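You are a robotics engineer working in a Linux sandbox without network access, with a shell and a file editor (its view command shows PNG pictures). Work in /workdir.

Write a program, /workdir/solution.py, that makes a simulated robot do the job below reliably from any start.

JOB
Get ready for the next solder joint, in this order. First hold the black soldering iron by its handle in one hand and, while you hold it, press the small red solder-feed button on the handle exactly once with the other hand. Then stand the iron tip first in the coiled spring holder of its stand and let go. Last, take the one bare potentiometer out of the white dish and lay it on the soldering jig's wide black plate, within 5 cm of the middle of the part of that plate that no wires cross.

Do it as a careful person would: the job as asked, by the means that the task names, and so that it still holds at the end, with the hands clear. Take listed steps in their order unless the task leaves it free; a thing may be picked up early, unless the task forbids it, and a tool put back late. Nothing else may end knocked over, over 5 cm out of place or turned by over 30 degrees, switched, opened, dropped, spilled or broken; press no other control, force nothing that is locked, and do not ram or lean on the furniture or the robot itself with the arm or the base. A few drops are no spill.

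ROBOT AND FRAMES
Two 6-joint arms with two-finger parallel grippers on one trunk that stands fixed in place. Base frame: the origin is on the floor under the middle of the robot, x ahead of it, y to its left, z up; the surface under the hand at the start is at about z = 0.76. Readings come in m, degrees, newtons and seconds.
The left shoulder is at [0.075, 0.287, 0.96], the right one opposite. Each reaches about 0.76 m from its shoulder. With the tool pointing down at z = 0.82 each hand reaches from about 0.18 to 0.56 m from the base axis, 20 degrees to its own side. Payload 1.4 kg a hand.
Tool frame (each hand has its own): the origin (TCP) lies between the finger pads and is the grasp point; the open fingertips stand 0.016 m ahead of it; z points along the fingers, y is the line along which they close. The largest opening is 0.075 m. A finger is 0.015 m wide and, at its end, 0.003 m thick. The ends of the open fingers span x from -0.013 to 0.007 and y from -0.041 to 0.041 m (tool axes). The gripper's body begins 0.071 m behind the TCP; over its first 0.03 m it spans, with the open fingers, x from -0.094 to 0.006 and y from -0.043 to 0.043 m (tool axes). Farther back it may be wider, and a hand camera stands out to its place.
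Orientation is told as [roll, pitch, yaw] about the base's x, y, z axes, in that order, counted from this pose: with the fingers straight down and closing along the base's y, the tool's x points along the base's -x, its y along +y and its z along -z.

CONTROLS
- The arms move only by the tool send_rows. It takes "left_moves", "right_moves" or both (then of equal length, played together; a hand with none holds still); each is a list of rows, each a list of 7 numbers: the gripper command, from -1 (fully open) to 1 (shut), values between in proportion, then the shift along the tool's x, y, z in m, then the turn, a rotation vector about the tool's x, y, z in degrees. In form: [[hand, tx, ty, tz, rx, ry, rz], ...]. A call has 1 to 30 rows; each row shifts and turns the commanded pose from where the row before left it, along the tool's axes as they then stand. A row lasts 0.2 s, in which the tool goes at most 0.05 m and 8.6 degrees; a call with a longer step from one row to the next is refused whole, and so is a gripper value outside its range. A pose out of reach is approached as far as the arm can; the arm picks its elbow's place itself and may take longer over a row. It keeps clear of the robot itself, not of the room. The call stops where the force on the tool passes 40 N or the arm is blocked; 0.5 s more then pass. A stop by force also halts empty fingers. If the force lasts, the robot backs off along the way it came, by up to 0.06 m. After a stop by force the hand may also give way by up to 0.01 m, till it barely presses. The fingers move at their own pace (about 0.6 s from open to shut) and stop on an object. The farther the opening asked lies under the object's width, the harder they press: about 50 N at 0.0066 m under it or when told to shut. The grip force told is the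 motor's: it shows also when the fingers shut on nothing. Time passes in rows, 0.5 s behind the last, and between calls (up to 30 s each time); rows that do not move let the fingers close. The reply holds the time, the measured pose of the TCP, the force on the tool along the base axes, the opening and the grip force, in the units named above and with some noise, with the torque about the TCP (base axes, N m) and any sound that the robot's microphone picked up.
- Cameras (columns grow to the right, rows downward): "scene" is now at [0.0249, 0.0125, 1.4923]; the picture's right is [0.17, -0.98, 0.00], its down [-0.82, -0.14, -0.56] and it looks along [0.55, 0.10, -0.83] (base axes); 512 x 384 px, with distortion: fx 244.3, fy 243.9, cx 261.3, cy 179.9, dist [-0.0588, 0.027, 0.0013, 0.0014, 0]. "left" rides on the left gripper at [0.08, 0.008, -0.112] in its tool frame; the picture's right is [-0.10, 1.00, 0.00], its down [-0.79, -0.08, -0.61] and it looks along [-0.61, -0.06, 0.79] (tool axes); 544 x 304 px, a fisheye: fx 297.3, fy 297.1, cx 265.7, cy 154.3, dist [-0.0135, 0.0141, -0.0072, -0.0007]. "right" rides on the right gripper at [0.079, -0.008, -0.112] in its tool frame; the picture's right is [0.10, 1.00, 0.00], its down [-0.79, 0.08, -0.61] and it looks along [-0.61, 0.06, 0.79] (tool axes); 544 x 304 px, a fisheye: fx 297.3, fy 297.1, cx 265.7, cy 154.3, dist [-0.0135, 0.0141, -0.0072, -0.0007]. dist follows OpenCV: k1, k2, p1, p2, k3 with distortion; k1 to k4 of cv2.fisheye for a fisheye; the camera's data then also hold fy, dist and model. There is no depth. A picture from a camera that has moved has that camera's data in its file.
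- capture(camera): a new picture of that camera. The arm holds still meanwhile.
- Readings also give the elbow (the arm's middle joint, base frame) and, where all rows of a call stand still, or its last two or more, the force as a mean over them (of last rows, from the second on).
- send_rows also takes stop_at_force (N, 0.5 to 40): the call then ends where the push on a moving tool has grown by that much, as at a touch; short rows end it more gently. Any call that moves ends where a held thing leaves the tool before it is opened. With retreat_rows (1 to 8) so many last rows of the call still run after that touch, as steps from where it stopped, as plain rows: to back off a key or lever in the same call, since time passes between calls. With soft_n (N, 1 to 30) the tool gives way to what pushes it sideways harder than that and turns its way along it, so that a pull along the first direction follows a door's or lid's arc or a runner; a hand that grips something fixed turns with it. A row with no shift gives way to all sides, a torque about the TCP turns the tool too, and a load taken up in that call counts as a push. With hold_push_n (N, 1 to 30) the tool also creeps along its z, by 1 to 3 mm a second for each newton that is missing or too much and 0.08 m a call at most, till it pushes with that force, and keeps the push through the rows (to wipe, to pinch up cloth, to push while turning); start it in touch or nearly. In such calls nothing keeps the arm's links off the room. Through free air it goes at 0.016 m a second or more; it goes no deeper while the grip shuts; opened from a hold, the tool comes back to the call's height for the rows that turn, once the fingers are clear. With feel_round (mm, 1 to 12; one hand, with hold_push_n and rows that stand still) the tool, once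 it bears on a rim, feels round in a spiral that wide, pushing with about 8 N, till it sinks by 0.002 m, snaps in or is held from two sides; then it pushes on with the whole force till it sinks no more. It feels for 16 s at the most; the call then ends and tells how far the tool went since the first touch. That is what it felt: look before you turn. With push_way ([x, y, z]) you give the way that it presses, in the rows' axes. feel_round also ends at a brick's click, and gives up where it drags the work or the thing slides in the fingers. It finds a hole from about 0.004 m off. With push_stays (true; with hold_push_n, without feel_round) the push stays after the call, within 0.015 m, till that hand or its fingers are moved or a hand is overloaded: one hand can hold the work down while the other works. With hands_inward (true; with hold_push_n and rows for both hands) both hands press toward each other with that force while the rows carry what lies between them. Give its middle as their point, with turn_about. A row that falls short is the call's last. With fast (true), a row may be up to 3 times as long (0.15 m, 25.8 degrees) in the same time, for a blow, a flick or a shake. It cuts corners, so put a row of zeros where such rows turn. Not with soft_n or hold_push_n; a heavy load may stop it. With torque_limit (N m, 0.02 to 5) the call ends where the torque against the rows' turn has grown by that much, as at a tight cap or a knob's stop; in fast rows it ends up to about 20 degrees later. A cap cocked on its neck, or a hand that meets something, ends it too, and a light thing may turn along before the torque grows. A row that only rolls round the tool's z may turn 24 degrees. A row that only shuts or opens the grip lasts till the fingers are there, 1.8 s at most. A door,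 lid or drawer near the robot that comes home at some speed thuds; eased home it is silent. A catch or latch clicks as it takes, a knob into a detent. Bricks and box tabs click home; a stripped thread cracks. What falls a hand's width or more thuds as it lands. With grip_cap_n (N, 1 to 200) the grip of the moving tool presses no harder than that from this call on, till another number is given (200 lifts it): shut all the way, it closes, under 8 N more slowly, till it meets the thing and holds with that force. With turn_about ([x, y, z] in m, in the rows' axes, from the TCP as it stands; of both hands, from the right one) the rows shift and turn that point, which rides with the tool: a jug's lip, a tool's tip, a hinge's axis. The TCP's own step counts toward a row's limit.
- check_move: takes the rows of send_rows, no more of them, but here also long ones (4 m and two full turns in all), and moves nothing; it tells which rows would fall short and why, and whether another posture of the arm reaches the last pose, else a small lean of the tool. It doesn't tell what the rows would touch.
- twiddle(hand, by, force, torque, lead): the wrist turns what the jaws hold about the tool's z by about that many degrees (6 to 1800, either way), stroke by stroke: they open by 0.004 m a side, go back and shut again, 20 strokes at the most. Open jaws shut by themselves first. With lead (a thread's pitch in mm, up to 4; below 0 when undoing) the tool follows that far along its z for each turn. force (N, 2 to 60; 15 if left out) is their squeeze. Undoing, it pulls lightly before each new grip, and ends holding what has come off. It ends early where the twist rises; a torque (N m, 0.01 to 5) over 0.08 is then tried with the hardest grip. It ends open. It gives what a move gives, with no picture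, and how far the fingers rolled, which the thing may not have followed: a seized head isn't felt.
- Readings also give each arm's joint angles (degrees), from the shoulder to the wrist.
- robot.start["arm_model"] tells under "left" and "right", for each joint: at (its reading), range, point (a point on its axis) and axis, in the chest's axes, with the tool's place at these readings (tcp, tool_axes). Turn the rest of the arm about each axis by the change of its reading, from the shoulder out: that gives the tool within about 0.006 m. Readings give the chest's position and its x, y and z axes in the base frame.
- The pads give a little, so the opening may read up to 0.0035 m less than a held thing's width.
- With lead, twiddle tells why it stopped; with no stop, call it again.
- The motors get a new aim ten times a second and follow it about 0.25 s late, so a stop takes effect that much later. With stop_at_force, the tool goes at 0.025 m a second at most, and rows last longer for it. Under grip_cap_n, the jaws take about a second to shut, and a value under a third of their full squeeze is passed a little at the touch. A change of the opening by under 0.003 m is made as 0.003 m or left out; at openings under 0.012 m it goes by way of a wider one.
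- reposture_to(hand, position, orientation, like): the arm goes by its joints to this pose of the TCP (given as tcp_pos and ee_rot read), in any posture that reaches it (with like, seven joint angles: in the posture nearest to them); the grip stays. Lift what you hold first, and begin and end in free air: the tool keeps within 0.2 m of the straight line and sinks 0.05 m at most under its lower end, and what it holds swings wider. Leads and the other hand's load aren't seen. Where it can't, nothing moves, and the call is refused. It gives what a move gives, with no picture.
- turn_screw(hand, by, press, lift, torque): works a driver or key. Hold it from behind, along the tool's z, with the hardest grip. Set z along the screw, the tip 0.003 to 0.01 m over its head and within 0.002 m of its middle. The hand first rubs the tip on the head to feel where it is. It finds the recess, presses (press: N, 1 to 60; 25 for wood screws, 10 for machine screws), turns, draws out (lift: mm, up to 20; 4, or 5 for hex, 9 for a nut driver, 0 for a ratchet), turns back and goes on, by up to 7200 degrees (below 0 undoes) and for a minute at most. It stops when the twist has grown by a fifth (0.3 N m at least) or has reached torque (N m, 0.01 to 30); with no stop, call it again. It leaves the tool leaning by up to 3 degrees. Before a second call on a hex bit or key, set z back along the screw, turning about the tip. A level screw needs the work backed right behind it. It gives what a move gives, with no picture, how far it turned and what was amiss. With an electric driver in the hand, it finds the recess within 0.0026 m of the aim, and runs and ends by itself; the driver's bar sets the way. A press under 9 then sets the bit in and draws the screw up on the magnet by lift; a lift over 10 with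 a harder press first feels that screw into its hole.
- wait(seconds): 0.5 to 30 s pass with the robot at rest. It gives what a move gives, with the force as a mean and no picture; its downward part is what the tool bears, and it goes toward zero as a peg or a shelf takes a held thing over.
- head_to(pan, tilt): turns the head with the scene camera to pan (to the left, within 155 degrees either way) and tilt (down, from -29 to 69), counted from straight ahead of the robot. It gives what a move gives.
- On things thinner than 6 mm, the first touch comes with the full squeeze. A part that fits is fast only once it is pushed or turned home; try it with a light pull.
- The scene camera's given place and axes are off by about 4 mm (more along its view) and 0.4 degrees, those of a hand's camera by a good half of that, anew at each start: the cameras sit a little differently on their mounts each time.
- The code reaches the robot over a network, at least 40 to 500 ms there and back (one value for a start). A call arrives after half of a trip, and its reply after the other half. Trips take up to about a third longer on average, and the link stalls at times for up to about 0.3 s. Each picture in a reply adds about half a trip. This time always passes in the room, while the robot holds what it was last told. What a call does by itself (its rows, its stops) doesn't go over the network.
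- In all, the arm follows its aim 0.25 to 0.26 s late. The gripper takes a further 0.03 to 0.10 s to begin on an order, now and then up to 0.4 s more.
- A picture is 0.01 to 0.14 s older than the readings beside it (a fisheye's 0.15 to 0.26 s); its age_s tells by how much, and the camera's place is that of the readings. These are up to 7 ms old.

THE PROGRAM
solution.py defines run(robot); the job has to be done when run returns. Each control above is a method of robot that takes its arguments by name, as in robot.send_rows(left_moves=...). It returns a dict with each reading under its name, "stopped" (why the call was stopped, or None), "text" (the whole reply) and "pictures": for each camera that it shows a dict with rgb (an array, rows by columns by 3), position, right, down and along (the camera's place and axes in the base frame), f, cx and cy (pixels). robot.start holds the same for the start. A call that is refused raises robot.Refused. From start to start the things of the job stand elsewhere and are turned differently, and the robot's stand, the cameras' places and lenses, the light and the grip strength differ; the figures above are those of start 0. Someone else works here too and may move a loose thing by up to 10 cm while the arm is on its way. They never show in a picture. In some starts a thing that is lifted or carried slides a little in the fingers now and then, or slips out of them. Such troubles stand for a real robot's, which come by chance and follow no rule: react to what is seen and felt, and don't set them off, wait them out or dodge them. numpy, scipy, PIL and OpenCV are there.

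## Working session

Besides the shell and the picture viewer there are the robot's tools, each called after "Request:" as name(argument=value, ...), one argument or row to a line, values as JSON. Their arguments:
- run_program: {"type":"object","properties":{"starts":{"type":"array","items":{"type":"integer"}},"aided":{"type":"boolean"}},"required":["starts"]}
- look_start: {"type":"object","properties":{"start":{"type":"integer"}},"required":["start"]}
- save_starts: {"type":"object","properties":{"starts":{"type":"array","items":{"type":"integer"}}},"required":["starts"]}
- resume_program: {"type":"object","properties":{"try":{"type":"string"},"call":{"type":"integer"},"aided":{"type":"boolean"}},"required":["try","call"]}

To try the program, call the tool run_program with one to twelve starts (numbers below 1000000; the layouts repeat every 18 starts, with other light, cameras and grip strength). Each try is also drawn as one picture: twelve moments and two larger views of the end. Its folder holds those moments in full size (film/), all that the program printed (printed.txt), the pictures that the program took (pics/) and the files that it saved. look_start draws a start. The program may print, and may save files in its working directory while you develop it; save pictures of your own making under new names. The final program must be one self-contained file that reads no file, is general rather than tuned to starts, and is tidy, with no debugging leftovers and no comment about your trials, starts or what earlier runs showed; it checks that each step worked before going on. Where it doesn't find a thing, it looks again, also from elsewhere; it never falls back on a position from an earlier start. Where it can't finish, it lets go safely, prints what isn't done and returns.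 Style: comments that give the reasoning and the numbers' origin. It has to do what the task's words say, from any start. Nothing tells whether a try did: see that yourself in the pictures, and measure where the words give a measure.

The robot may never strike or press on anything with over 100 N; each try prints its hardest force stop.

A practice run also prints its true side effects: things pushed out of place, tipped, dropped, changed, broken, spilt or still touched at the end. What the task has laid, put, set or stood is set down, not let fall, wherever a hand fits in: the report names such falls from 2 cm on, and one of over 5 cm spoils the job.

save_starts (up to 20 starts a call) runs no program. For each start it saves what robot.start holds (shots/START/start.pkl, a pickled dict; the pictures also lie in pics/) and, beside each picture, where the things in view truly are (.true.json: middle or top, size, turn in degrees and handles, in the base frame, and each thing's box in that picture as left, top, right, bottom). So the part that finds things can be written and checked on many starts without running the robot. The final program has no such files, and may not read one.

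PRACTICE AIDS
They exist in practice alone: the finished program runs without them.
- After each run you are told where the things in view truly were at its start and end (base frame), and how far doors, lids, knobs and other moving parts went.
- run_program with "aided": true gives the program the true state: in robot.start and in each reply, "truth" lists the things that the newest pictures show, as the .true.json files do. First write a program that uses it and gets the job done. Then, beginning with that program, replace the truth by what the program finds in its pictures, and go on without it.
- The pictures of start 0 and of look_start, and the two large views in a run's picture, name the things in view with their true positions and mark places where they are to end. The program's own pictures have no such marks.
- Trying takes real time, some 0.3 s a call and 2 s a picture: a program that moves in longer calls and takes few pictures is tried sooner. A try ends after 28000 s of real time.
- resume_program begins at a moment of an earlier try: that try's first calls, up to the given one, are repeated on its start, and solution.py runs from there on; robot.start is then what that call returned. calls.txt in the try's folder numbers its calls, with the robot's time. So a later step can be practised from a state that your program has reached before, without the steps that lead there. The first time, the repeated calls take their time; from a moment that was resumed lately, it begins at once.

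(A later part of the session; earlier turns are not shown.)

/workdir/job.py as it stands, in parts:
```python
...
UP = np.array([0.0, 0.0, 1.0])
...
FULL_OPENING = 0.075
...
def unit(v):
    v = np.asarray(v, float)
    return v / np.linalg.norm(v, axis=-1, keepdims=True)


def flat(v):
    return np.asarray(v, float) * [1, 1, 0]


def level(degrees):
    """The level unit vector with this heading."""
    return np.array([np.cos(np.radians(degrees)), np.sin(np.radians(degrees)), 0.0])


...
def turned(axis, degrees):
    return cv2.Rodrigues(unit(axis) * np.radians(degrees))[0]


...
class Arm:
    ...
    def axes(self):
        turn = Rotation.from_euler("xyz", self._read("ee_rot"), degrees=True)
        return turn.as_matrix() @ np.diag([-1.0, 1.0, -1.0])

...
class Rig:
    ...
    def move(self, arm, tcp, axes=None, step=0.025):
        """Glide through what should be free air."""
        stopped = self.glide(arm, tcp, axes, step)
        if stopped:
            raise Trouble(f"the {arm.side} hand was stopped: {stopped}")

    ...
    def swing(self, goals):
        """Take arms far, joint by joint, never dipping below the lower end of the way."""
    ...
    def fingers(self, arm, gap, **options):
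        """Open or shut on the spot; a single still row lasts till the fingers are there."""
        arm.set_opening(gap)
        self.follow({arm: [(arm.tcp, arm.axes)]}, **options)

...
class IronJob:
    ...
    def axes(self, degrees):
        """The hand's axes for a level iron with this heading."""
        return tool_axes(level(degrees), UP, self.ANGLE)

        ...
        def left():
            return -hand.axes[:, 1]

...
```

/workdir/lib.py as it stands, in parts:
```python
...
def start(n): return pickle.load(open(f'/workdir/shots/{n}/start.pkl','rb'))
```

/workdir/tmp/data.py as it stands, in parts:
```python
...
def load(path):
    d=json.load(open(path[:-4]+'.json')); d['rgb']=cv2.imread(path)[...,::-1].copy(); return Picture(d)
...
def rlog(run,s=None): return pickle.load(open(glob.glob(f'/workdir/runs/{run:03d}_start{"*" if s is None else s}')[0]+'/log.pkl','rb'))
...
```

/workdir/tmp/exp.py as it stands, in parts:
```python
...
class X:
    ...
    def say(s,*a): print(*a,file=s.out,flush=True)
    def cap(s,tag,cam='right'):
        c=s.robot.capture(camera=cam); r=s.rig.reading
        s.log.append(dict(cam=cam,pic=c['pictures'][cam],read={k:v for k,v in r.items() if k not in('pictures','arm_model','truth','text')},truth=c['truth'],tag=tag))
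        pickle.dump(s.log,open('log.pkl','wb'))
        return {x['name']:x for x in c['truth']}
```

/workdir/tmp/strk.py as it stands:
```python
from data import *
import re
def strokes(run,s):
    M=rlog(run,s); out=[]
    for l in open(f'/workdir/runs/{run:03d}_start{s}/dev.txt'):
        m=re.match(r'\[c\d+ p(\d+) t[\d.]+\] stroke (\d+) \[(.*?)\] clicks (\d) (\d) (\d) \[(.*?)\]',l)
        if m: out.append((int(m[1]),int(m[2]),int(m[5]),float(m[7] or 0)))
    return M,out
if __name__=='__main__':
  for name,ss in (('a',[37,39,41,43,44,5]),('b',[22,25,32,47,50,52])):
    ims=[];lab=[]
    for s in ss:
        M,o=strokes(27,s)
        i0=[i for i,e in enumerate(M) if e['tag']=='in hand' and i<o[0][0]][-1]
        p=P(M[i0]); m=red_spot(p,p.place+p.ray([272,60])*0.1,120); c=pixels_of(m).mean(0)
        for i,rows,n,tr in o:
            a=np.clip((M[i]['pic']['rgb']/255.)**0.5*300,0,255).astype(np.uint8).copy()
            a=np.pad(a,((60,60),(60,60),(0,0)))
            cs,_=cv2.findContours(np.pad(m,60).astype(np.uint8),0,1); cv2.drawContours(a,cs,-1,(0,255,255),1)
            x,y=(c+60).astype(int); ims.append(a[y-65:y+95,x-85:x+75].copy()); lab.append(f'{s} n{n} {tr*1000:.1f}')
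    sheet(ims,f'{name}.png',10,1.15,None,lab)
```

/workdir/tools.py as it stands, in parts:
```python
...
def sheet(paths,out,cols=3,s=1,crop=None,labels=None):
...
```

View /workdir/tmp/a.png

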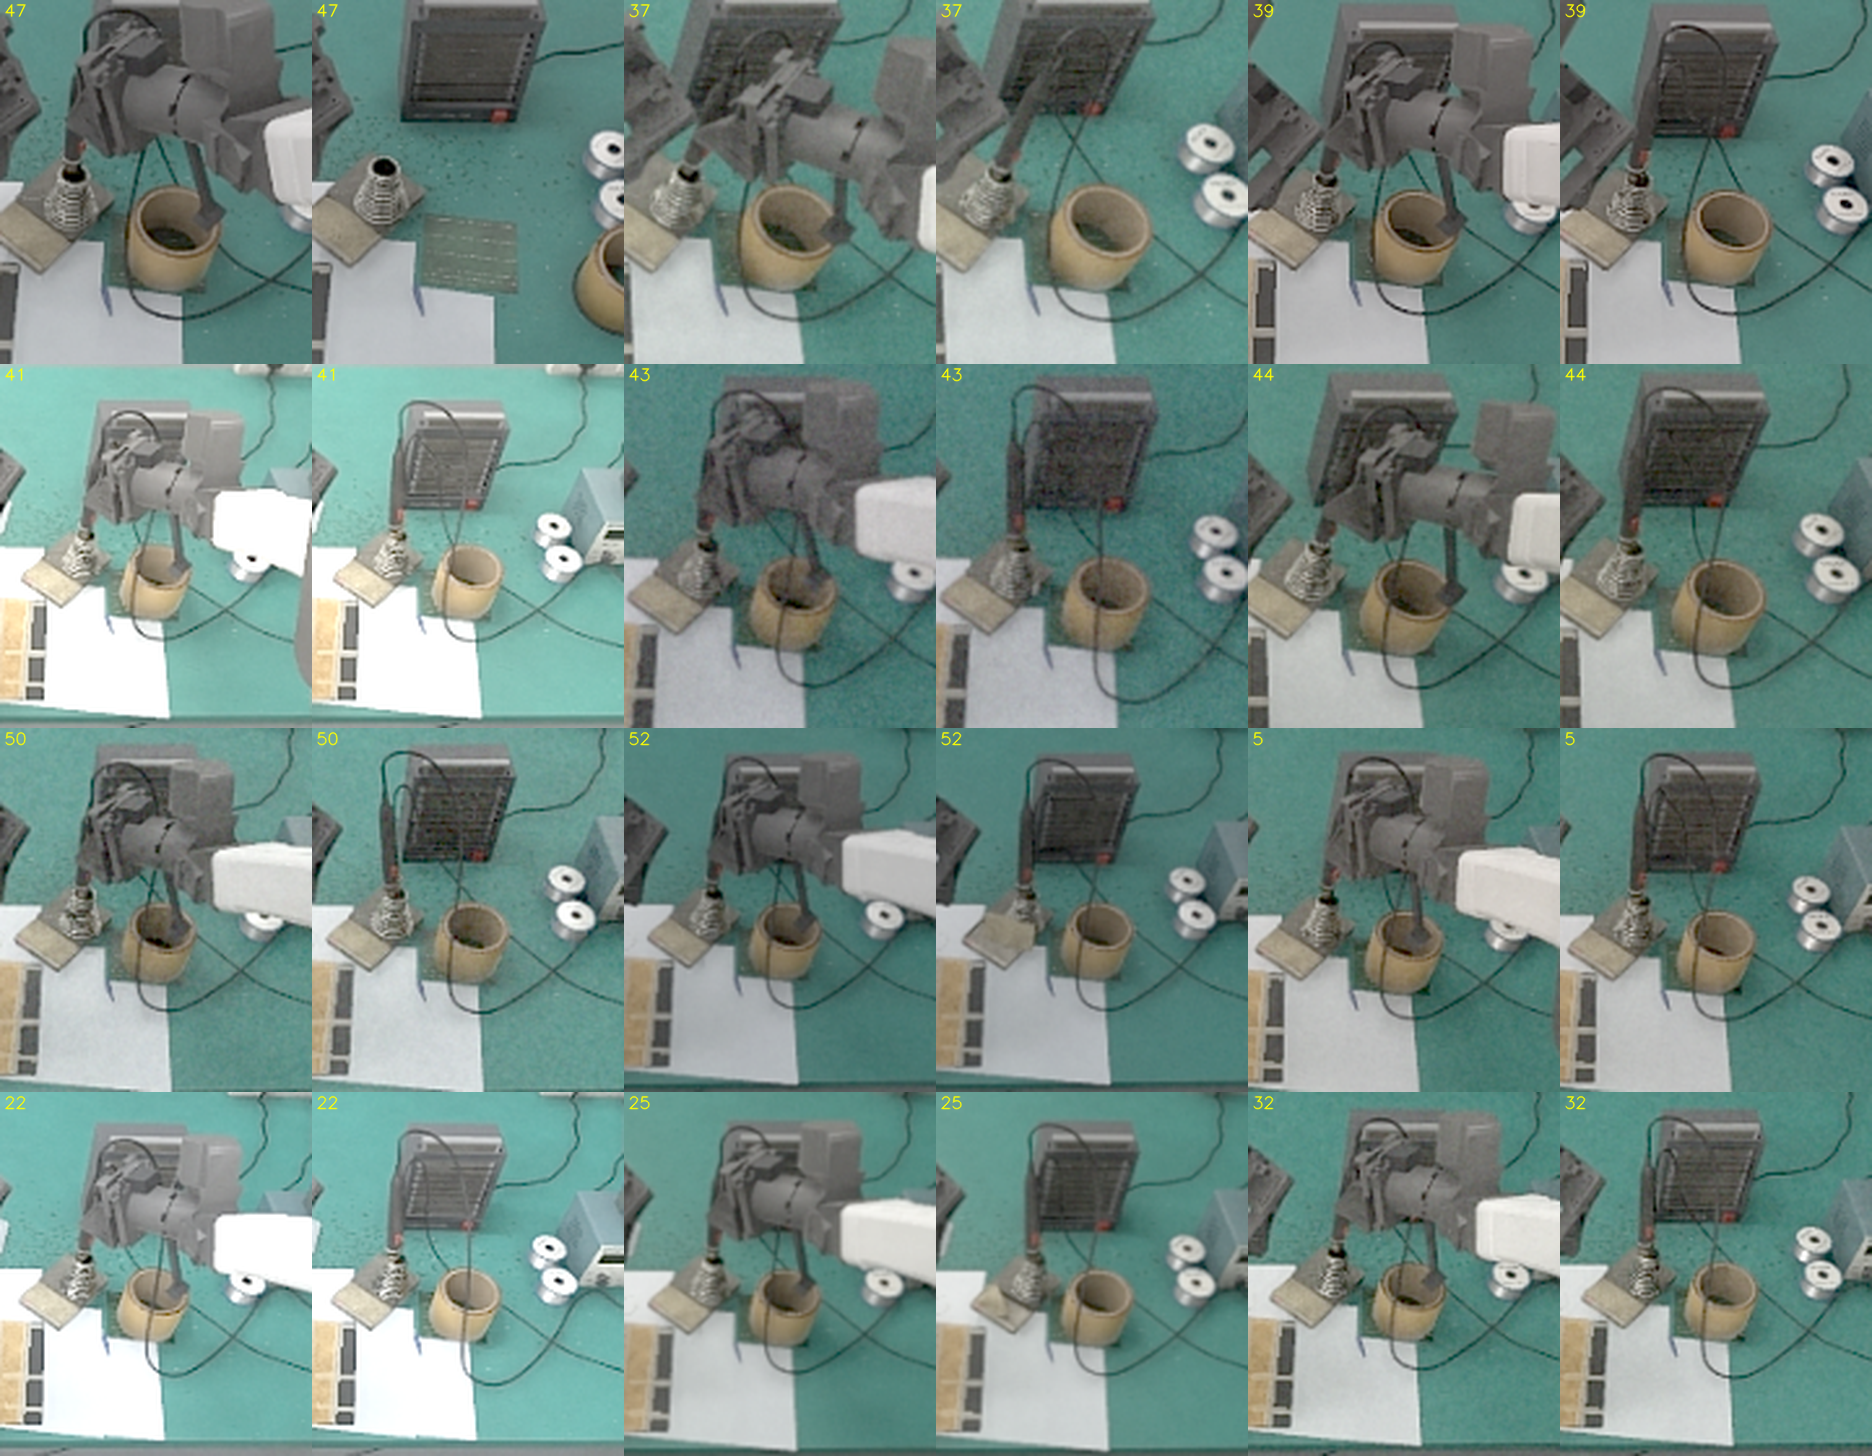

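```bash
cd /workdir
cat tmp/exp.py; grep -n "upright" runs/027_start*/dev.txt | cut -c1-200; sed -n '166,180p' runs/027_start52/calls.txt; python - <<'E'
import pickle
s=pickle.load(open('/workdir/shots/0/start.pkl','rb')); print(s['arm_model']['right']['range'])
E
```

```text
# helpers for resumed experiments
import sys, pickle; sys.path.insert(0,'/workdir')
import numpy as np, job
from job import *
np.set_printoptions(precision=4,suppress=True,linewidth=200)
class R0:
    def __init__(s,robot,start):
        s._r=robot; st=pickle.load(open(f'/workdir/shots/{start}/start.pkl','rb')); s.start={**st,**robot.wait(seconds=0.5)}; s.Refused=robot.Refused
    def __getattr__(s,n): return getattr(s._r,n)
class X:
    def __init__(s,robot,start=0):
        s.robot=robot; s.rig=Rig(R0(robot,start)); s.out=open('dev.txt','w'); s.log=[]; s.rig.right.grip=1.0; s.rig.left.grip=1.0
    def say(s,*a): print(*a,file=s.out,flush=True)
    def cap(s,tag,cam='right'):
        c=s.robot.capture(camera=cam); r=s.rig.reading
        s.log.append(dict(cam=cam,pic=c['pictures'][cam],read={k:v for k,v in r.items() if k not in('pictures','arm_model','truth','text')},truth=c['truth'],tag=tag))
        pickle.dump(s.log,open('log.pkl','wb'))
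        return {x['name']:x for x in c['truth']}
runs/027_start22/dev.txt:36:[c145 p44 t172.4] upright [  4.4323  29.3223  78.0587  11.8034  53.2212 -18.5006] [  4.4275  35.4386  93.611   -9.8482  53.2181 -18.5115]
runs/027_start25/dev.txt:49:[c172 p45 t277.5] upright [ 10.1624  29.9259  78.0242   9.38    58.276  -15.2072] [ 10.1601  36.2604  93.2082 -12.1216  58.2735 -15.2161]
runs/027_start32/dev.txt:38:[c159 p52 t187.4] upright [  9.5656  33.1497  72.1885  12.166   57.7487 -15.5321] [  9.5626  38.6115  88.2851  -9.3703  57.7449 -15.5438]
runs/027_start37/dev.txt:34:[c127 p35 t187.2] upright [ -3.29    -4.66   119.0731   8.1343  46.5986 -23.6785] [ -3.2878   5.6589 135.5026 -18.6138  46.6023 -23.679 ]
runs/027_start39/dev.txt:29:[c131 p36 t165.2] upright [  3.885   15.4394  96.893    7.0627  52.7491 -18.829 ] [  3.8803  23.4356 111.9644 -15.9996  52.7471 -18.833 ]
runs/027_start41/dev.txt:34:[c125 p35 t165.2] upright [  4.0235  40.1118  60.8542  18.3788  52.871  -18.7372] [  4.0235  44.0806  78.7559  -3.4899  52.8709 -18.7381]
runs/027_start43/dev.txt:33:[c118 p31 t173.7] upright [  9.8009  27.3088  81.944    8.184   57.9567 -15.4059] [  9.7988  34.0733  96.8579 -13.4805  57.9551 -15.4134]
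runs/027_start44/dev.txt:36:[c142 p43 t206.7] upright [ -1.9894  13.9196  98.2796   9.6948  47.6959 -22.7314] [ -2.0056  21.9166 113.5528 -13.5631  47.6771 -22.7397]
runs/027_start44/dev.txt:46:[c185 p56 t261.6] upright [ -2.0388  13.9964  98.5801   9.3411  47.6538 -22.7666] [ -2.0548  22.1354 113.6958 -13.9013  47.6353 -22.7748]
runs/027_start47/dev.txt:37:[c151 p47 t222.4] upright [ 20.6113  11.0216 104.199   -0.2364  67.6523 -10.0523] [ 20.6155  20.3162 118.6633 -23.9955  67.6548 -10.0489]
runs/027_start5/dev.txt:34:[c126 p35 t161.7] upright [  6.1782  37.4469  65.9936  12.387   63.6627 -12.1256] [  6.1764  42.3222  82.6018  -9.0739  63.658  -12.135 ]
runs/027_start50/dev.txt:44:[c171 p50 t216.2] upright [ 10.5191  31.7223  75.4644  10.0391  58.588  -15.0135] [ 10.5166  37.8239  90.7835 -11.3621  58.5848 -15.0235]
runs/027_start52/dev.txt:37:[c154 p51 t198.6] upright [  9.7858  30.2457  77.6037   9.5938  57.9435 -15.4105] [  9.7834  36.5526  92.7973 -11.8897  57.941  -15.4195]
166 217.1 s wait
167 217.2 s capture
168 217.6 s capture
169 219.3 s send_rows
170 221.6 s send_rows
171 221.8 s capture
172 223.1 s send_rows
173 225.2 s send_rows
174 229.3 s send_rows
175 229.4 s capture
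[[-148.0, 173.0], [-88.0, 118.0], [0.0, 0.0], [2.0, 175.0], [-88.0, 88.0], [2.0, 178.0], [-118.0, 118.0]]
```

```bash
cd /workdir; cat > tmp/e1.py <<'E'
import sys; sys.path.insert(0,'/workdir/tmp')
from exp import *
def run(robot):
    x=X(robot,47%18); rig=x.rig; h=rig.right; rig.left.grip=-1.0
    def note(tag,cams=('scene','right')):
        T={}
        for c in cams: T.update(x.cap(tag,c))
        g=lambda n,k='centre': np.array(T[n].get(k,T[n].get('top'))) if n in T else None
        x.say(tag,'tcp',h.tcp,'F',rig.reading['right_wrist_force'],'iron',g('soldering iron'),'btn',g('solder feed button'),'holder',g('spring holder'),'sponge',g('tip sponge'))
    note('held')
    rig.fingers(h,FULL_OPENING); note('open',('scene','right','left'))
    for k in range(2):
        rig.move(h,h.tcp-0.04*h.axes[:,2],step=0.012); note(f'back{k}',('scene','right','left'))
    start=h.joints
    for s in (0.15,0.3):
        rig.swing({h:start+s*(rig.PARKED-start)}); note(f'swing{s}')
E
cp tmp/e1.py solution.py
```

```text
(no output)
```

Request:
resume_program(
  try="027_start47",
  call=173,
  aided=true,
)

```text
start 47: the program crashed; ended at 254 s after 1 calls; force stops 0; side effects: iron is still touched; feed tube is still touched; picture: runs/028_start47/film.png
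truly, at the start (base frame, m): soldering iron middle [0.29, -0.169, 0.771], turned 105.0 degrees; solder feed button middle [0.294, -0.168, 0.782], slid to -0.0 (shut 0.0, open 0.002); spring holder top [0.514, -0.066, 0.777], turned -90.0 degrees; jig-held potentiometer middle [0.47, 0.336, 0.773], turned -90.0 degrees; black jig plate top [0.33, 0.145, 0.779], turned -95.0 degrees; short paper sheet middle [0.337, -0.108, 0.76], its own corners [[0.261, -0.026, 0.76], [0.247, -0.166, 0.761], [0.411, -0.184, 0.76], [0.429, -0.056, 0.76]], 100% lying open; jig-held potentiometer middle [0.295, 0.098, 0.772], turned -95.0 degrees; jig-held potentiometer middle [0.311, 0.096, 0.772], turned -95.0 degrees; lead plug middle [0.327, 0.206, 0.763], turned to -0.1 degrees (shut 0.0, open 100.0); jig-held potentiometer middle [0.326, 0.095, 0.772], turned -95.0 degrees; packing tape roll middle [0.463, -0.174, 0.797], turned -90.0 degrees; potentiometer shaft middle [0.294, 0.086, 0.77], turned to 150.0 degrees (shut 0.0, open 300.0); pen cap middle [0.407, -0.102, 0.763], turned 94.0 degrees; jig-held potentiometer middle [0.342, 0.094, 0.772], turned -95.0 degrees; potentiometer shaft middle [0.31, 0.084, 0.77], turned to 150.0 degrees (shut 0.0, open 300.0); potentiometer shaft middle [0.325, 0.083, 0.77], turned to 150.0 degrees (shut 0.0, open 300.0)
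truly, at the end (base frame, m): soldering iron middle [0.52, -0.066, 0.9], turned 120.0 degrees; solder feed button middle [0.509, -0.071, 0.899], slid to -0.0 (shut 0.0, open 0.002); spring holder top [0.514, -0.066, 0.777], turned -90.0 degrees; jig-held potentiometer middle [0.47, 0.336, 0.773], turned -90.0 degrees; black jig plate top [0.33, 0.145, 0.779], turned -95.0 degrees; tip sponge middle [0.486, -0.017, 0.769]; iron stand middle [0.513, -0.045, 0.804], turned -132.0 degrees; potentiometer shaft middle [0.45, 0.073, 0.771], turned to 150.0 degrees (shut 0.0, open 300.0); rubber band middle [0.499, 0.069, 0.761]; rubber band middle [0.493, 0.073, 0.762]; wired potentiometer middle [0.451, 0.085, 0.772], turned -95.0 degrees; potentiometer shaft middle [0.434, 0.074, 0.771], turned to 150.0 degrees (shut 0.0, open 300.0); wired potentiometer middle [0.435, 0.086, 0.772], turned -95.0 degrees; lead wire middle [0.451, 0.119, 0.78], turned to -0.0 degrees (shut 0.0, open 100.0); potentiometer shaft middle [0.419, 0.075, 0.771], turned to 150.0 degrees (shut 0.0, open 300.0); wired potentiometer middle [0.42, 0.088, 0.772], turned -95.0 degrees
truly, parts that move: solder feed button slides from 0 (shut) to 2 (open) mm: -0 at the start, -0 to 2 on the way, -0 at the end; lead plug turns from 0 (shut) to 100 (open) degrees: -0.1 at the start, -0.1 to -0.1 on the way, -0.1 at the end; potentiometer shaft turns from 0 (shut) to 300 (open) degrees: 150 at the start, 150 to 150 on the way, 150 at the end; potentiometer shaft turns from 0 (shut) to 300 (open) degrees: 150 at the start, 150 to 150 on the way, 150 at the end; potentiometer shaft turns from 0 (shut) to 300 (open) degrees: 150 at the start, 150 to 150 on the way, 150 at the end; lead plug turns from 0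 (shut) to 100 (open) degrees: 0 at the start, 0 to 0 on the way, 0 at the end; lead plug turns from 0 (shut) to 100 (open) degrees: -0 at the start, -0 to -0 on the way, -0 at the end; lead plug turns from 0 (shut) to 100 (open) degrees: -0 at the start, -0 to -0 on the way, -0 at the end
Traceback (most recent call last):
  File "solution.py", line 4, in run
    x=X(robot,47%18); rig=x.rig; h=rig.right; rig.left.grip=-1.0
  File "/workdir/tmp/exp.py", line 12, in __init__
    s.robot=robot; s.rig=Rig(R0(robot,start)); s.out=open('dev.txt','w'); s.log=[]; s.rig.right.grip=1.0; s.rig.left.grip=1.0
                         ~~~^^^^^^^^^^^^^^^^^
  File "/workdir/job.py", line 591, in __init__
    self.head = np.array(robot.start["pictures"]["scene"]["position"])
                         ~~~~~~~~~~~~~~~~~~~~~~~^^^^^^^^^
KeyError: 'scene'
```

```bash
cd /workdir; sed -i "s/s.start={\*\*st,\*\*robot.wait(seconds=0.5)}/s.start={**st,**robot.wait(seconds=0.5),'pictures':st['pictures']}/" tmp/exp.py; grep -n "pictures" tmp/exp.py | head -2
```

```text
8:        s._r=robot; st=pickle.load(open(f'/workdir/shots/{start}/start.pkl','rb')); s.start={**st,**robot.wait(seconds=0.5),'pictures':st['pictures']}; s.Refused=robot.Refused
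16:        s.log.append(dict(cam=cam,pic=c['pictures'][cam],read={k:v for k,v in r.items() if k not in('pictures','arm_model','truth','text')},truth=c['truth'],tag=tag))
```

Request:
resume_program(
  try="027_start47",
  call=173,
  aided=true,
)

```text
start 47: the program ran to its end; ended at 270 s after 21 calls; force stops 0; side effects: iron cable is still touched; feed tube is still touched; picture: runs/029_start47/film.png
truly, at the start (base frame, m): soldering iron middle [0.29, -0.169, 0.771], turned 105.0 degrees; solder feed button middle [0.294, -0.168, 0.782], slid to -0.0 (shut 0.0, open 0.002); spring holder top [0.514, -0.066, 0.777], turned -90.0 degrees; jig-held potentiometer middle [0.47, 0.336, 0.773], turned -90.0 degrees; black jig plate top [0.33, 0.145, 0.779], turned -95.0 degrees; short paper sheet middle [0.337, -0.108, 0.76], its own corners [[0.261, -0.026, 0.76], [0.247, -0.166, 0.761], [0.411, -0.184, 0.76], [0.429, -0.056, 0.76]], 100% lying open; jig-held potentiometer middle [0.295, 0.098, 0.772], turned -95.0 degrees; jig-held potentiometer middle [0.311, 0.096, 0.772], turned -95.0 degrees; lead plug middle [0.327, 0.206, 0.763], turned to -0.1 degrees (shut 0.0, open 100.0); jig-held potentiometer middle [0.326, 0.095, 0.772], turned -95.0 degrees; packing tape roll middle [0.463, -0.174, 0.797], turned -90.0 degrees; potentiometer shaft middle [0.294, 0.086, 0.77], turned to 150.0 degrees (shut 0.0, open 300.0); pen cap middle [0.407, -0.102, 0.763], turned 94.0 degrees; jig-held potentiometer middle [0.342, 0.094, 0.772], turned -95.0 degrees; potentiometer shaft middle [0.31, 0.084, 0.77], turned to 150.0 degrees (shut 0.0, open 300.0); potentiometer shaft middle [0.325, 0.083, 0.77], turned to 150.0 degrees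 (shut 0.0, open 300.0)
truly, at the end (base frame, m): soldering iron middle [0.506, -0.261, 0.867], turned 82.0 degrees; solder feed button middle [0.493, -0.259, 0.867], slid to -0.0 (shut 0.0, open 0.002); spring holder top [0.513, -0.066, 0.777], turned -89.0 degrees; jig-held potentiometer middle [0.47, 0.336, 0.773], turned -90.0 degrees; black jig plate top [0.33, 0.145, 0.779], turned -95.0 degrees; solder feed tube middle [0.477, -0.353, 0.853]; iron cable middle [0.47, -0.302, 0.822]; tip sponge middle [0.484, -0.019, 0.769]; potentiometer shaft middle [0.45, 0.073, 0.771], turned to 150.0 degrees (shut 0.0, open 300.0); rubber band middle [0.499, 0.069, 0.761]; rubber band middle [0.493, 0.073, 0.762]; wired potentiometer middle [0.451, 0.085, 0.772], turned -95.0 degrees; iron stand middle [0.511, -0.045, 0.804], turned -131.0 degrees; packing tape roll middle [0.441, -0.218, 0.797], turned -114.0 degrees; potentiometer shaft middle [0.434, 0.074, 0.771], turned to 150.0 degrees (shut 0.0, open 300.0); wired potentiometer middle [0.435, 0.086, 0.772], turned -95.0 degrees
truly, parts that move: solder feed button slides from 0 (shut) to 2 (open) mm: -0 at the start, -0 to -0 on the way, -0 at the end; lead plug turns from 0 (shut) to 100 (open) degrees: -0.1 at the start, -0.1 to -0.1 on the way, -0.1 at the end; potentiometer shaft turns from 0 (shut) to 300 (open) degrees: 150 at the start, 150 to 150 on the way, 150 at the end; potentiometer shaft turns from 0 (shut) to 300 (open) degrees: 150 at the start, 150 to 150 on the way, 150 at the end; potentiometer shaft turns from 0 (shut) to 300 (open) degrees: 150 at the start, 150 to 150 on the way, 150 at the end; potentiometer shaft turns from 0 (shut) to 300 (open) degrees: 150 at the start, 150 to 150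 on the way, 150 at the end; potentiometer shaft turns from 0 (shut) to 300 (open) degrees: 150 at the start, 150 to 150 on the way, 150 at the end; lead wire turns from 0 (shut) to 100 (open) degrees: -0 at the start, -0 to -0 on the way, -0 at the end
```

```bash
cd /workdir/tmp; cat ../runs/029_start47/dev.txt; cat > a.py <<'E'
from data import *
import sys
run=int(sys.argv[1])
M=rlog(run)
ims=[];lab=[]
for e in M:
    a=np.clip((e['pic']['rgb']/255.)**0.5*300,0,255).astype(np.uint8)
    if e['cam']=='scene': a=cv2.resize(a[50:190,230:480],(544,304),interpolation=cv2.INTER_CUBIC)
    ims.append(a); lab.append(e['tag']+' '+e['cam'])
sheet(ims[:15],'a.png',3,1.1,None,lab)
E
python a.py 29
```

```text
held tcp [ 0.5163 -0.0741  0.9353] F [-1.0, -0.3, 3.6] iron [ 0.52  -0.066  0.9  ] btn [ 0.509 -0.071  0.899] holder [ 0.514 -0.066  0.777] sponge [ 0.486 -0.017  0.769]
open tcp [ 0.5161 -0.0739  0.9354] F [-1.1, -0.7, -0.8] iron [ 0.523 -0.067  0.888] btn [ 0.511 -0.068  0.889] holder [ 0.514 -0.066  0.777] sponge [ 0.486 -0.017  0.769]
back0 tcp [ 0.4962 -0.0981  0.9447] F [3.6, 1.8, -1.5] iron [ 0.51  -0.076  0.888] btn [ 0.5   -0.082  0.886] holder [ 0.514 -0.066  0.777] sponge [ 0.486 -0.017  0.769]
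back1 tcp [ 0.4702 -0.1253  0.9617] F [3.5, 2.0, -1.9] iron [ 0.502 -0.09   0.901] btn [ 0.493 -0.098  0.897] holder [ 0.514 -0.066  0.777] sponge [ 0.487 -0.017  0.769]
swing0.15 tcp [ 0.4725 -0.1984  0.9489] F [0.4, 1.7, -5.4] iron [ 0.505 -0.115  0.909] btn [ 0.5   -0.124  0.902] holder [ 0.513 -0.066  0.777] sponge [ 0.484 -0.019  0.769]
swing0.3 tcp [ 0.4639 -0.2782  0.9503] F [4.1, 0.8, -2.9] iron [ 0.506 -0.261  0.867] btn [ 0.493 -0.259  0.867] holder [ 0.513 -0.066  0.777] sponge [ 0.484 -0.019  0.769]
```

View /workdir/tmp/a.png

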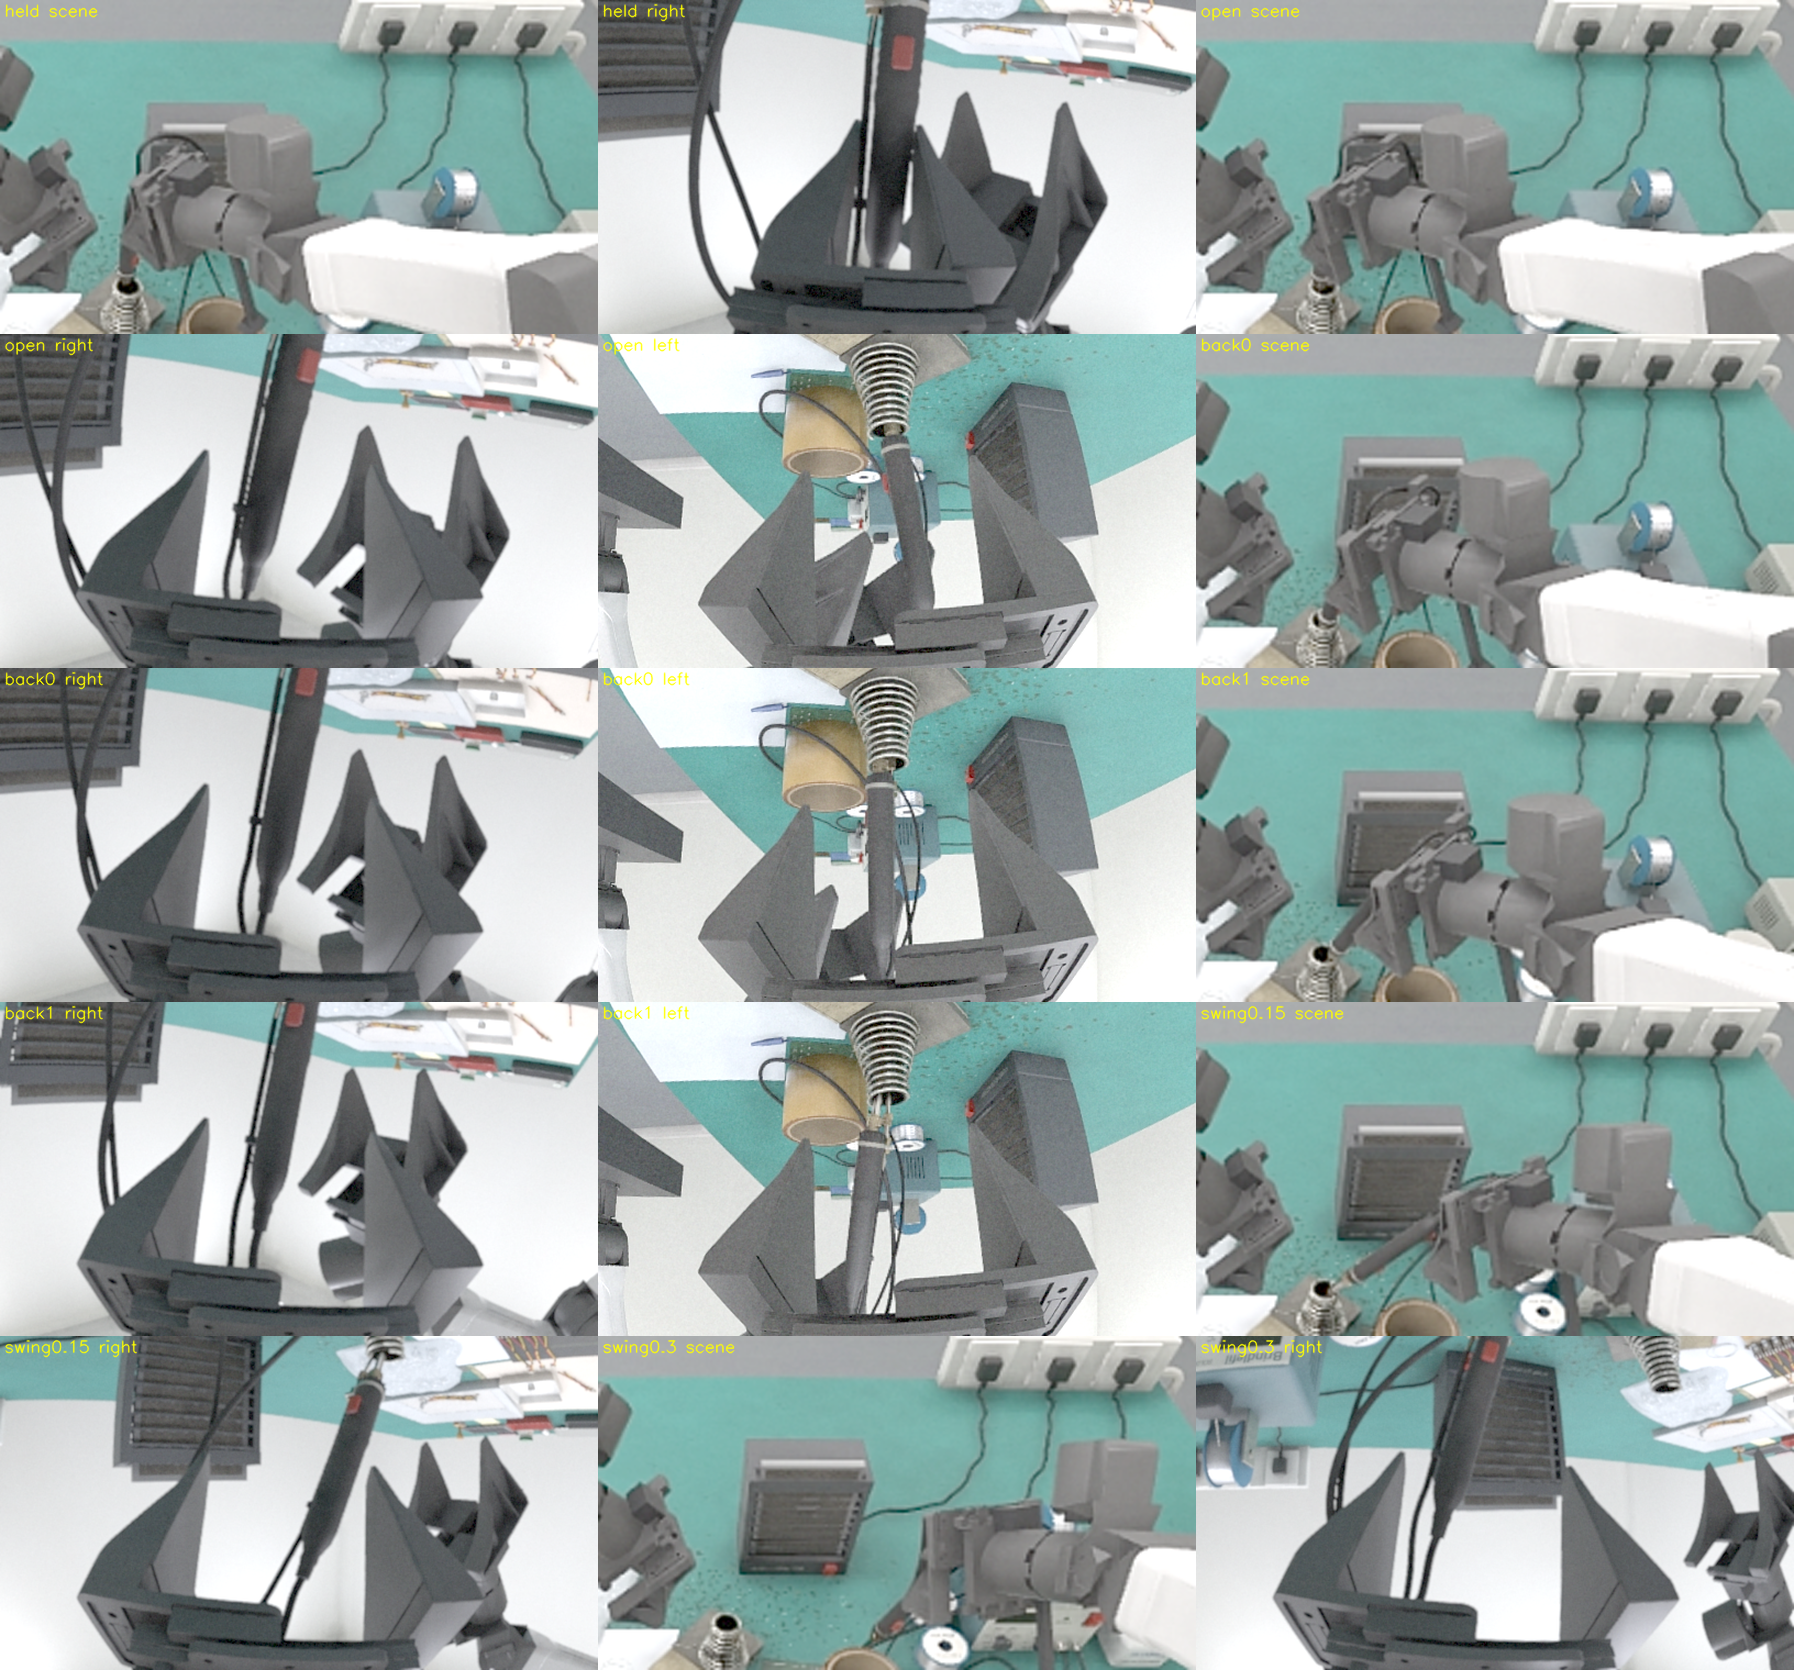

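```bash
cd /workdir; cp tmp/a.py tmp/vw.py; cat > tmp/e1.py <<'E'
import sys; sys.path.insert(0,'/workdir/tmp')
from exp import *
def run(robot):
    x=X(robot,47%18); rig=x.rig; h=rig.right; rig.left.grip=-1.0
    def note(tag,cams=('scene','right')):
        T={}
        for c in cams: T.update(x.cap(tag,c))
        g=lambda n,k='centre': np.array(T[n].get(k,T[n].get('top'))) if n in T else None
        x.say(tag,'tcp',h.tcp,'F',rig.reading['right_wrist_force'],'iron',g('soldering iron'),'btn',g('solder feed button'),'holder',g('spring holder'),'sponge',g('tip sponge'))
    rig.fingers(h,0.045); note('open')
    f=unit(flat(h.axes[:,2]))
    rig.move(h,h.tcp-0.035*f,turned(UP,-12)@h.axes,step=0.008); note('back0')
    rig.move(h,h.tcp+0.04*level(170),turned(UP,-10)@h.axes,step=0.012); note('back1')
    rig.move(h,h.tcp+0.045*level(170),turned(UP,-10)@h.axes,step=0.012); note('back2')
    start=h.joints
    for s in (0.3,):
        rig.swing({h:start+s*(rig.PARKED-start)}); note(f'swing{s}')
E
cp tmp/e1.py solution.py
```

```text
(no output)
```

Request:
resume_program(
  try="027_start47",
  call=173,
  aided=true,
)

```text
start 47: the program ran to its end; ended at 268 s after 16 calls; force stops 0; side effects: iron stand was pushed out of place; iron cable is still touched; feed tube is still touched; picture: runs/030_start47/film.png
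truly, at the start (base frame, m): soldering iron middle [0.29, -0.169, 0.771], turned 105.0 degrees; solder feed button middle [0.294, -0.168, 0.782], slid to -0.0 (shut 0.0, open 0.002); spring holder top [0.514, -0.066, 0.777], turned -90.0 degrees; jig-held potentiometer middle [0.47, 0.336, 0.773], turned -90.0 degrees; black jig plate top [0.33, 0.145, 0.779], turned -95.0 degrees; short paper sheet middle [0.337, -0.108, 0.76], its own corners [[0.261, -0.026, 0.76], [0.247, -0.166, 0.761], [0.411, -0.184, 0.76], [0.429, -0.056, 0.76]], 100% lying open; jig-held potentiometer middle [0.295, 0.098, 0.772], turned -95.0 degrees; jig-held potentiometer middle [0.311, 0.096, 0.772], turned -95.0 degrees; lead plug middle [0.327, 0.206, 0.763], turned to -0.1 degrees (shut 0.0, open 100.0); jig-held potentiometer middle [0.326, 0.095, 0.772], turned -95.0 degrees; packing tape roll middle [0.463, -0.174, 0.797], turned -90.0 degrees; potentiometer shaft middle [0.294, 0.086, 0.77], turned to 150.0 degrees (shut 0.0, open 300.0); pen cap middle [0.407, -0.102, 0.763], turned 94.0 degrees; jig-held potentiometer middle [0.342, 0.094, 0.772], turned -95.0 degrees; potentiometer shaft middle [0.31, 0.084, 0.77], turned to 150.0 degrees (shut 0.0, open 300.0); potentiometer shaft middle [0.325, 0.083, 0.77], turned to 150.0 degrees (shut 0.0, open 300.0)
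truly, at the end (base frame, m): soldering iron middle [0.472, -0.128, 0.891], turned 74.0 degrees; solder feed button middle [0.462, -0.133, 0.887], slid to -0.0 (shut 0.0, open 0.002); spring holder top [0.483, -0.087, 0.783], turned -58.0 degrees; black jig plate top [0.33, 0.145, 0.779], turned -95.0 degrees; solder feed tube middle [0.462, -0.298, 0.855]; iron cable middle [0.467, -0.258, 0.835]; packing tape roll middle [0.462, -0.174, 0.797], turned -90.0 degrees; potentiometer shaft middle [0.45, 0.073, 0.771], turned to 150.0 degrees (shut 0.0, open 300.0); rubber band middle [0.499, 0.069, 0.761]; rubber band middle [0.493, 0.073, 0.762]; wired potentiometer middle [0.451, 0.085, 0.772], turned -95.0 degrees; potentiometer shaft middle [0.434, 0.074, 0.771], turned to 150.0 degrees (shut 0.0, open 300.0); iron stand middle [0.47, -0.077, 0.813], turned -101.0 degrees; wired potentiometer middle [0.435, 0.086, 0.772], turned -95.0 degrees; lead wire middle [0.451, 0.119, 0.78], turned to -0.0 degrees (shut 0.0, open 100.0); potentiometer shaft middle [0.419, 0.075, 0.771], turned to 150.0 degrees (shut 0.0, open 300.0)
truly, parts that move: solder feed button slides from 0 (shut) to 2 (open) mm: -0 at the start, -0 to -0 on the way, -0 at the end; lead plug turns from 0 (shut) to 100 (open) degrees: -0.1 at the start, -0.1 to -0.1 on the way, -0.1 at the end; potentiometer shaft turns from 0 (shut) to 300 (open) degrees: 150 at the start, 150 to 150 on the way, 150 at the end; potentiometer shaft turns from 0 (shut) to 300 (open) degrees: 150 at the start, 150 to 150 on the way, 150 at the end; potentiometer shaft turns from 0 (shut) to 300 (open) degrees: 150 at the start, 150 to 150 on the way, 150 at the end; potentiometer shaft turns from 0 (shut) to 300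 (open) degrees: 150 at the start, 150 to 150 on the way, 150 at the end; potentiometer shaft turns from 0 (shut) to 300 (open) degrees: 150 at the start, 150 to 150 on the way, 150 at the end; lead wire turns from 0 (shut) to 100 (open) degrees: -0 at the start, -0 to -0 on the way, -0 at the end
```

```bash
cd /workdir/tmp; cat ../runs/030_start47/dev.txt; python vw.py 30
```

```text
open tcp [ 0.5159 -0.0736  0.9354] F [0.3, 0.7, -0.6] iron [ 0.523 -0.067  0.888] btn [ 0.511 -0.067  0.889] holder [ 0.514 -0.066  0.777] sponge [ 0.486 -0.018  0.769]
back0 tcp [ 0.4964 -0.0998  0.9284] F [3.0, 0.4, -1.6] iron [ 0.514 -0.073  0.888] btn [ 0.502 -0.077  0.888] holder [ 0.514 -0.066  0.777] sponge [ 0.486 -0.018  0.769]
back1 tcp [ 0.4578 -0.0932  0.9294] F [5.4, 1.9, -0.6] iron [ 0.504 -0.075  0.887] btn [ 0.493 -0.079  0.884] holder [ 0.514 -0.066  0.777] sponge [ 0.486 -0.018  0.769]
back2 tcp [ 0.4134 -0.0839  0.9276] F [4.9, 2.1, -1.3] iron [ 0.491 -0.076  0.889] btn [ 0.48  -0.078  0.885] holder [ 0.511 -0.068  0.778] sponge [ 0.486 -0.018  0.774]
swing0.3 tcp [ 0.4392 -0.2404  0.9163] F [1.7, 3.0, -2.7] iron [ 0.472 -0.128  0.891] btn [ 0.462 -0.133  0.887] holder [ 0.483 -0.087  0.783] sponge None
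```

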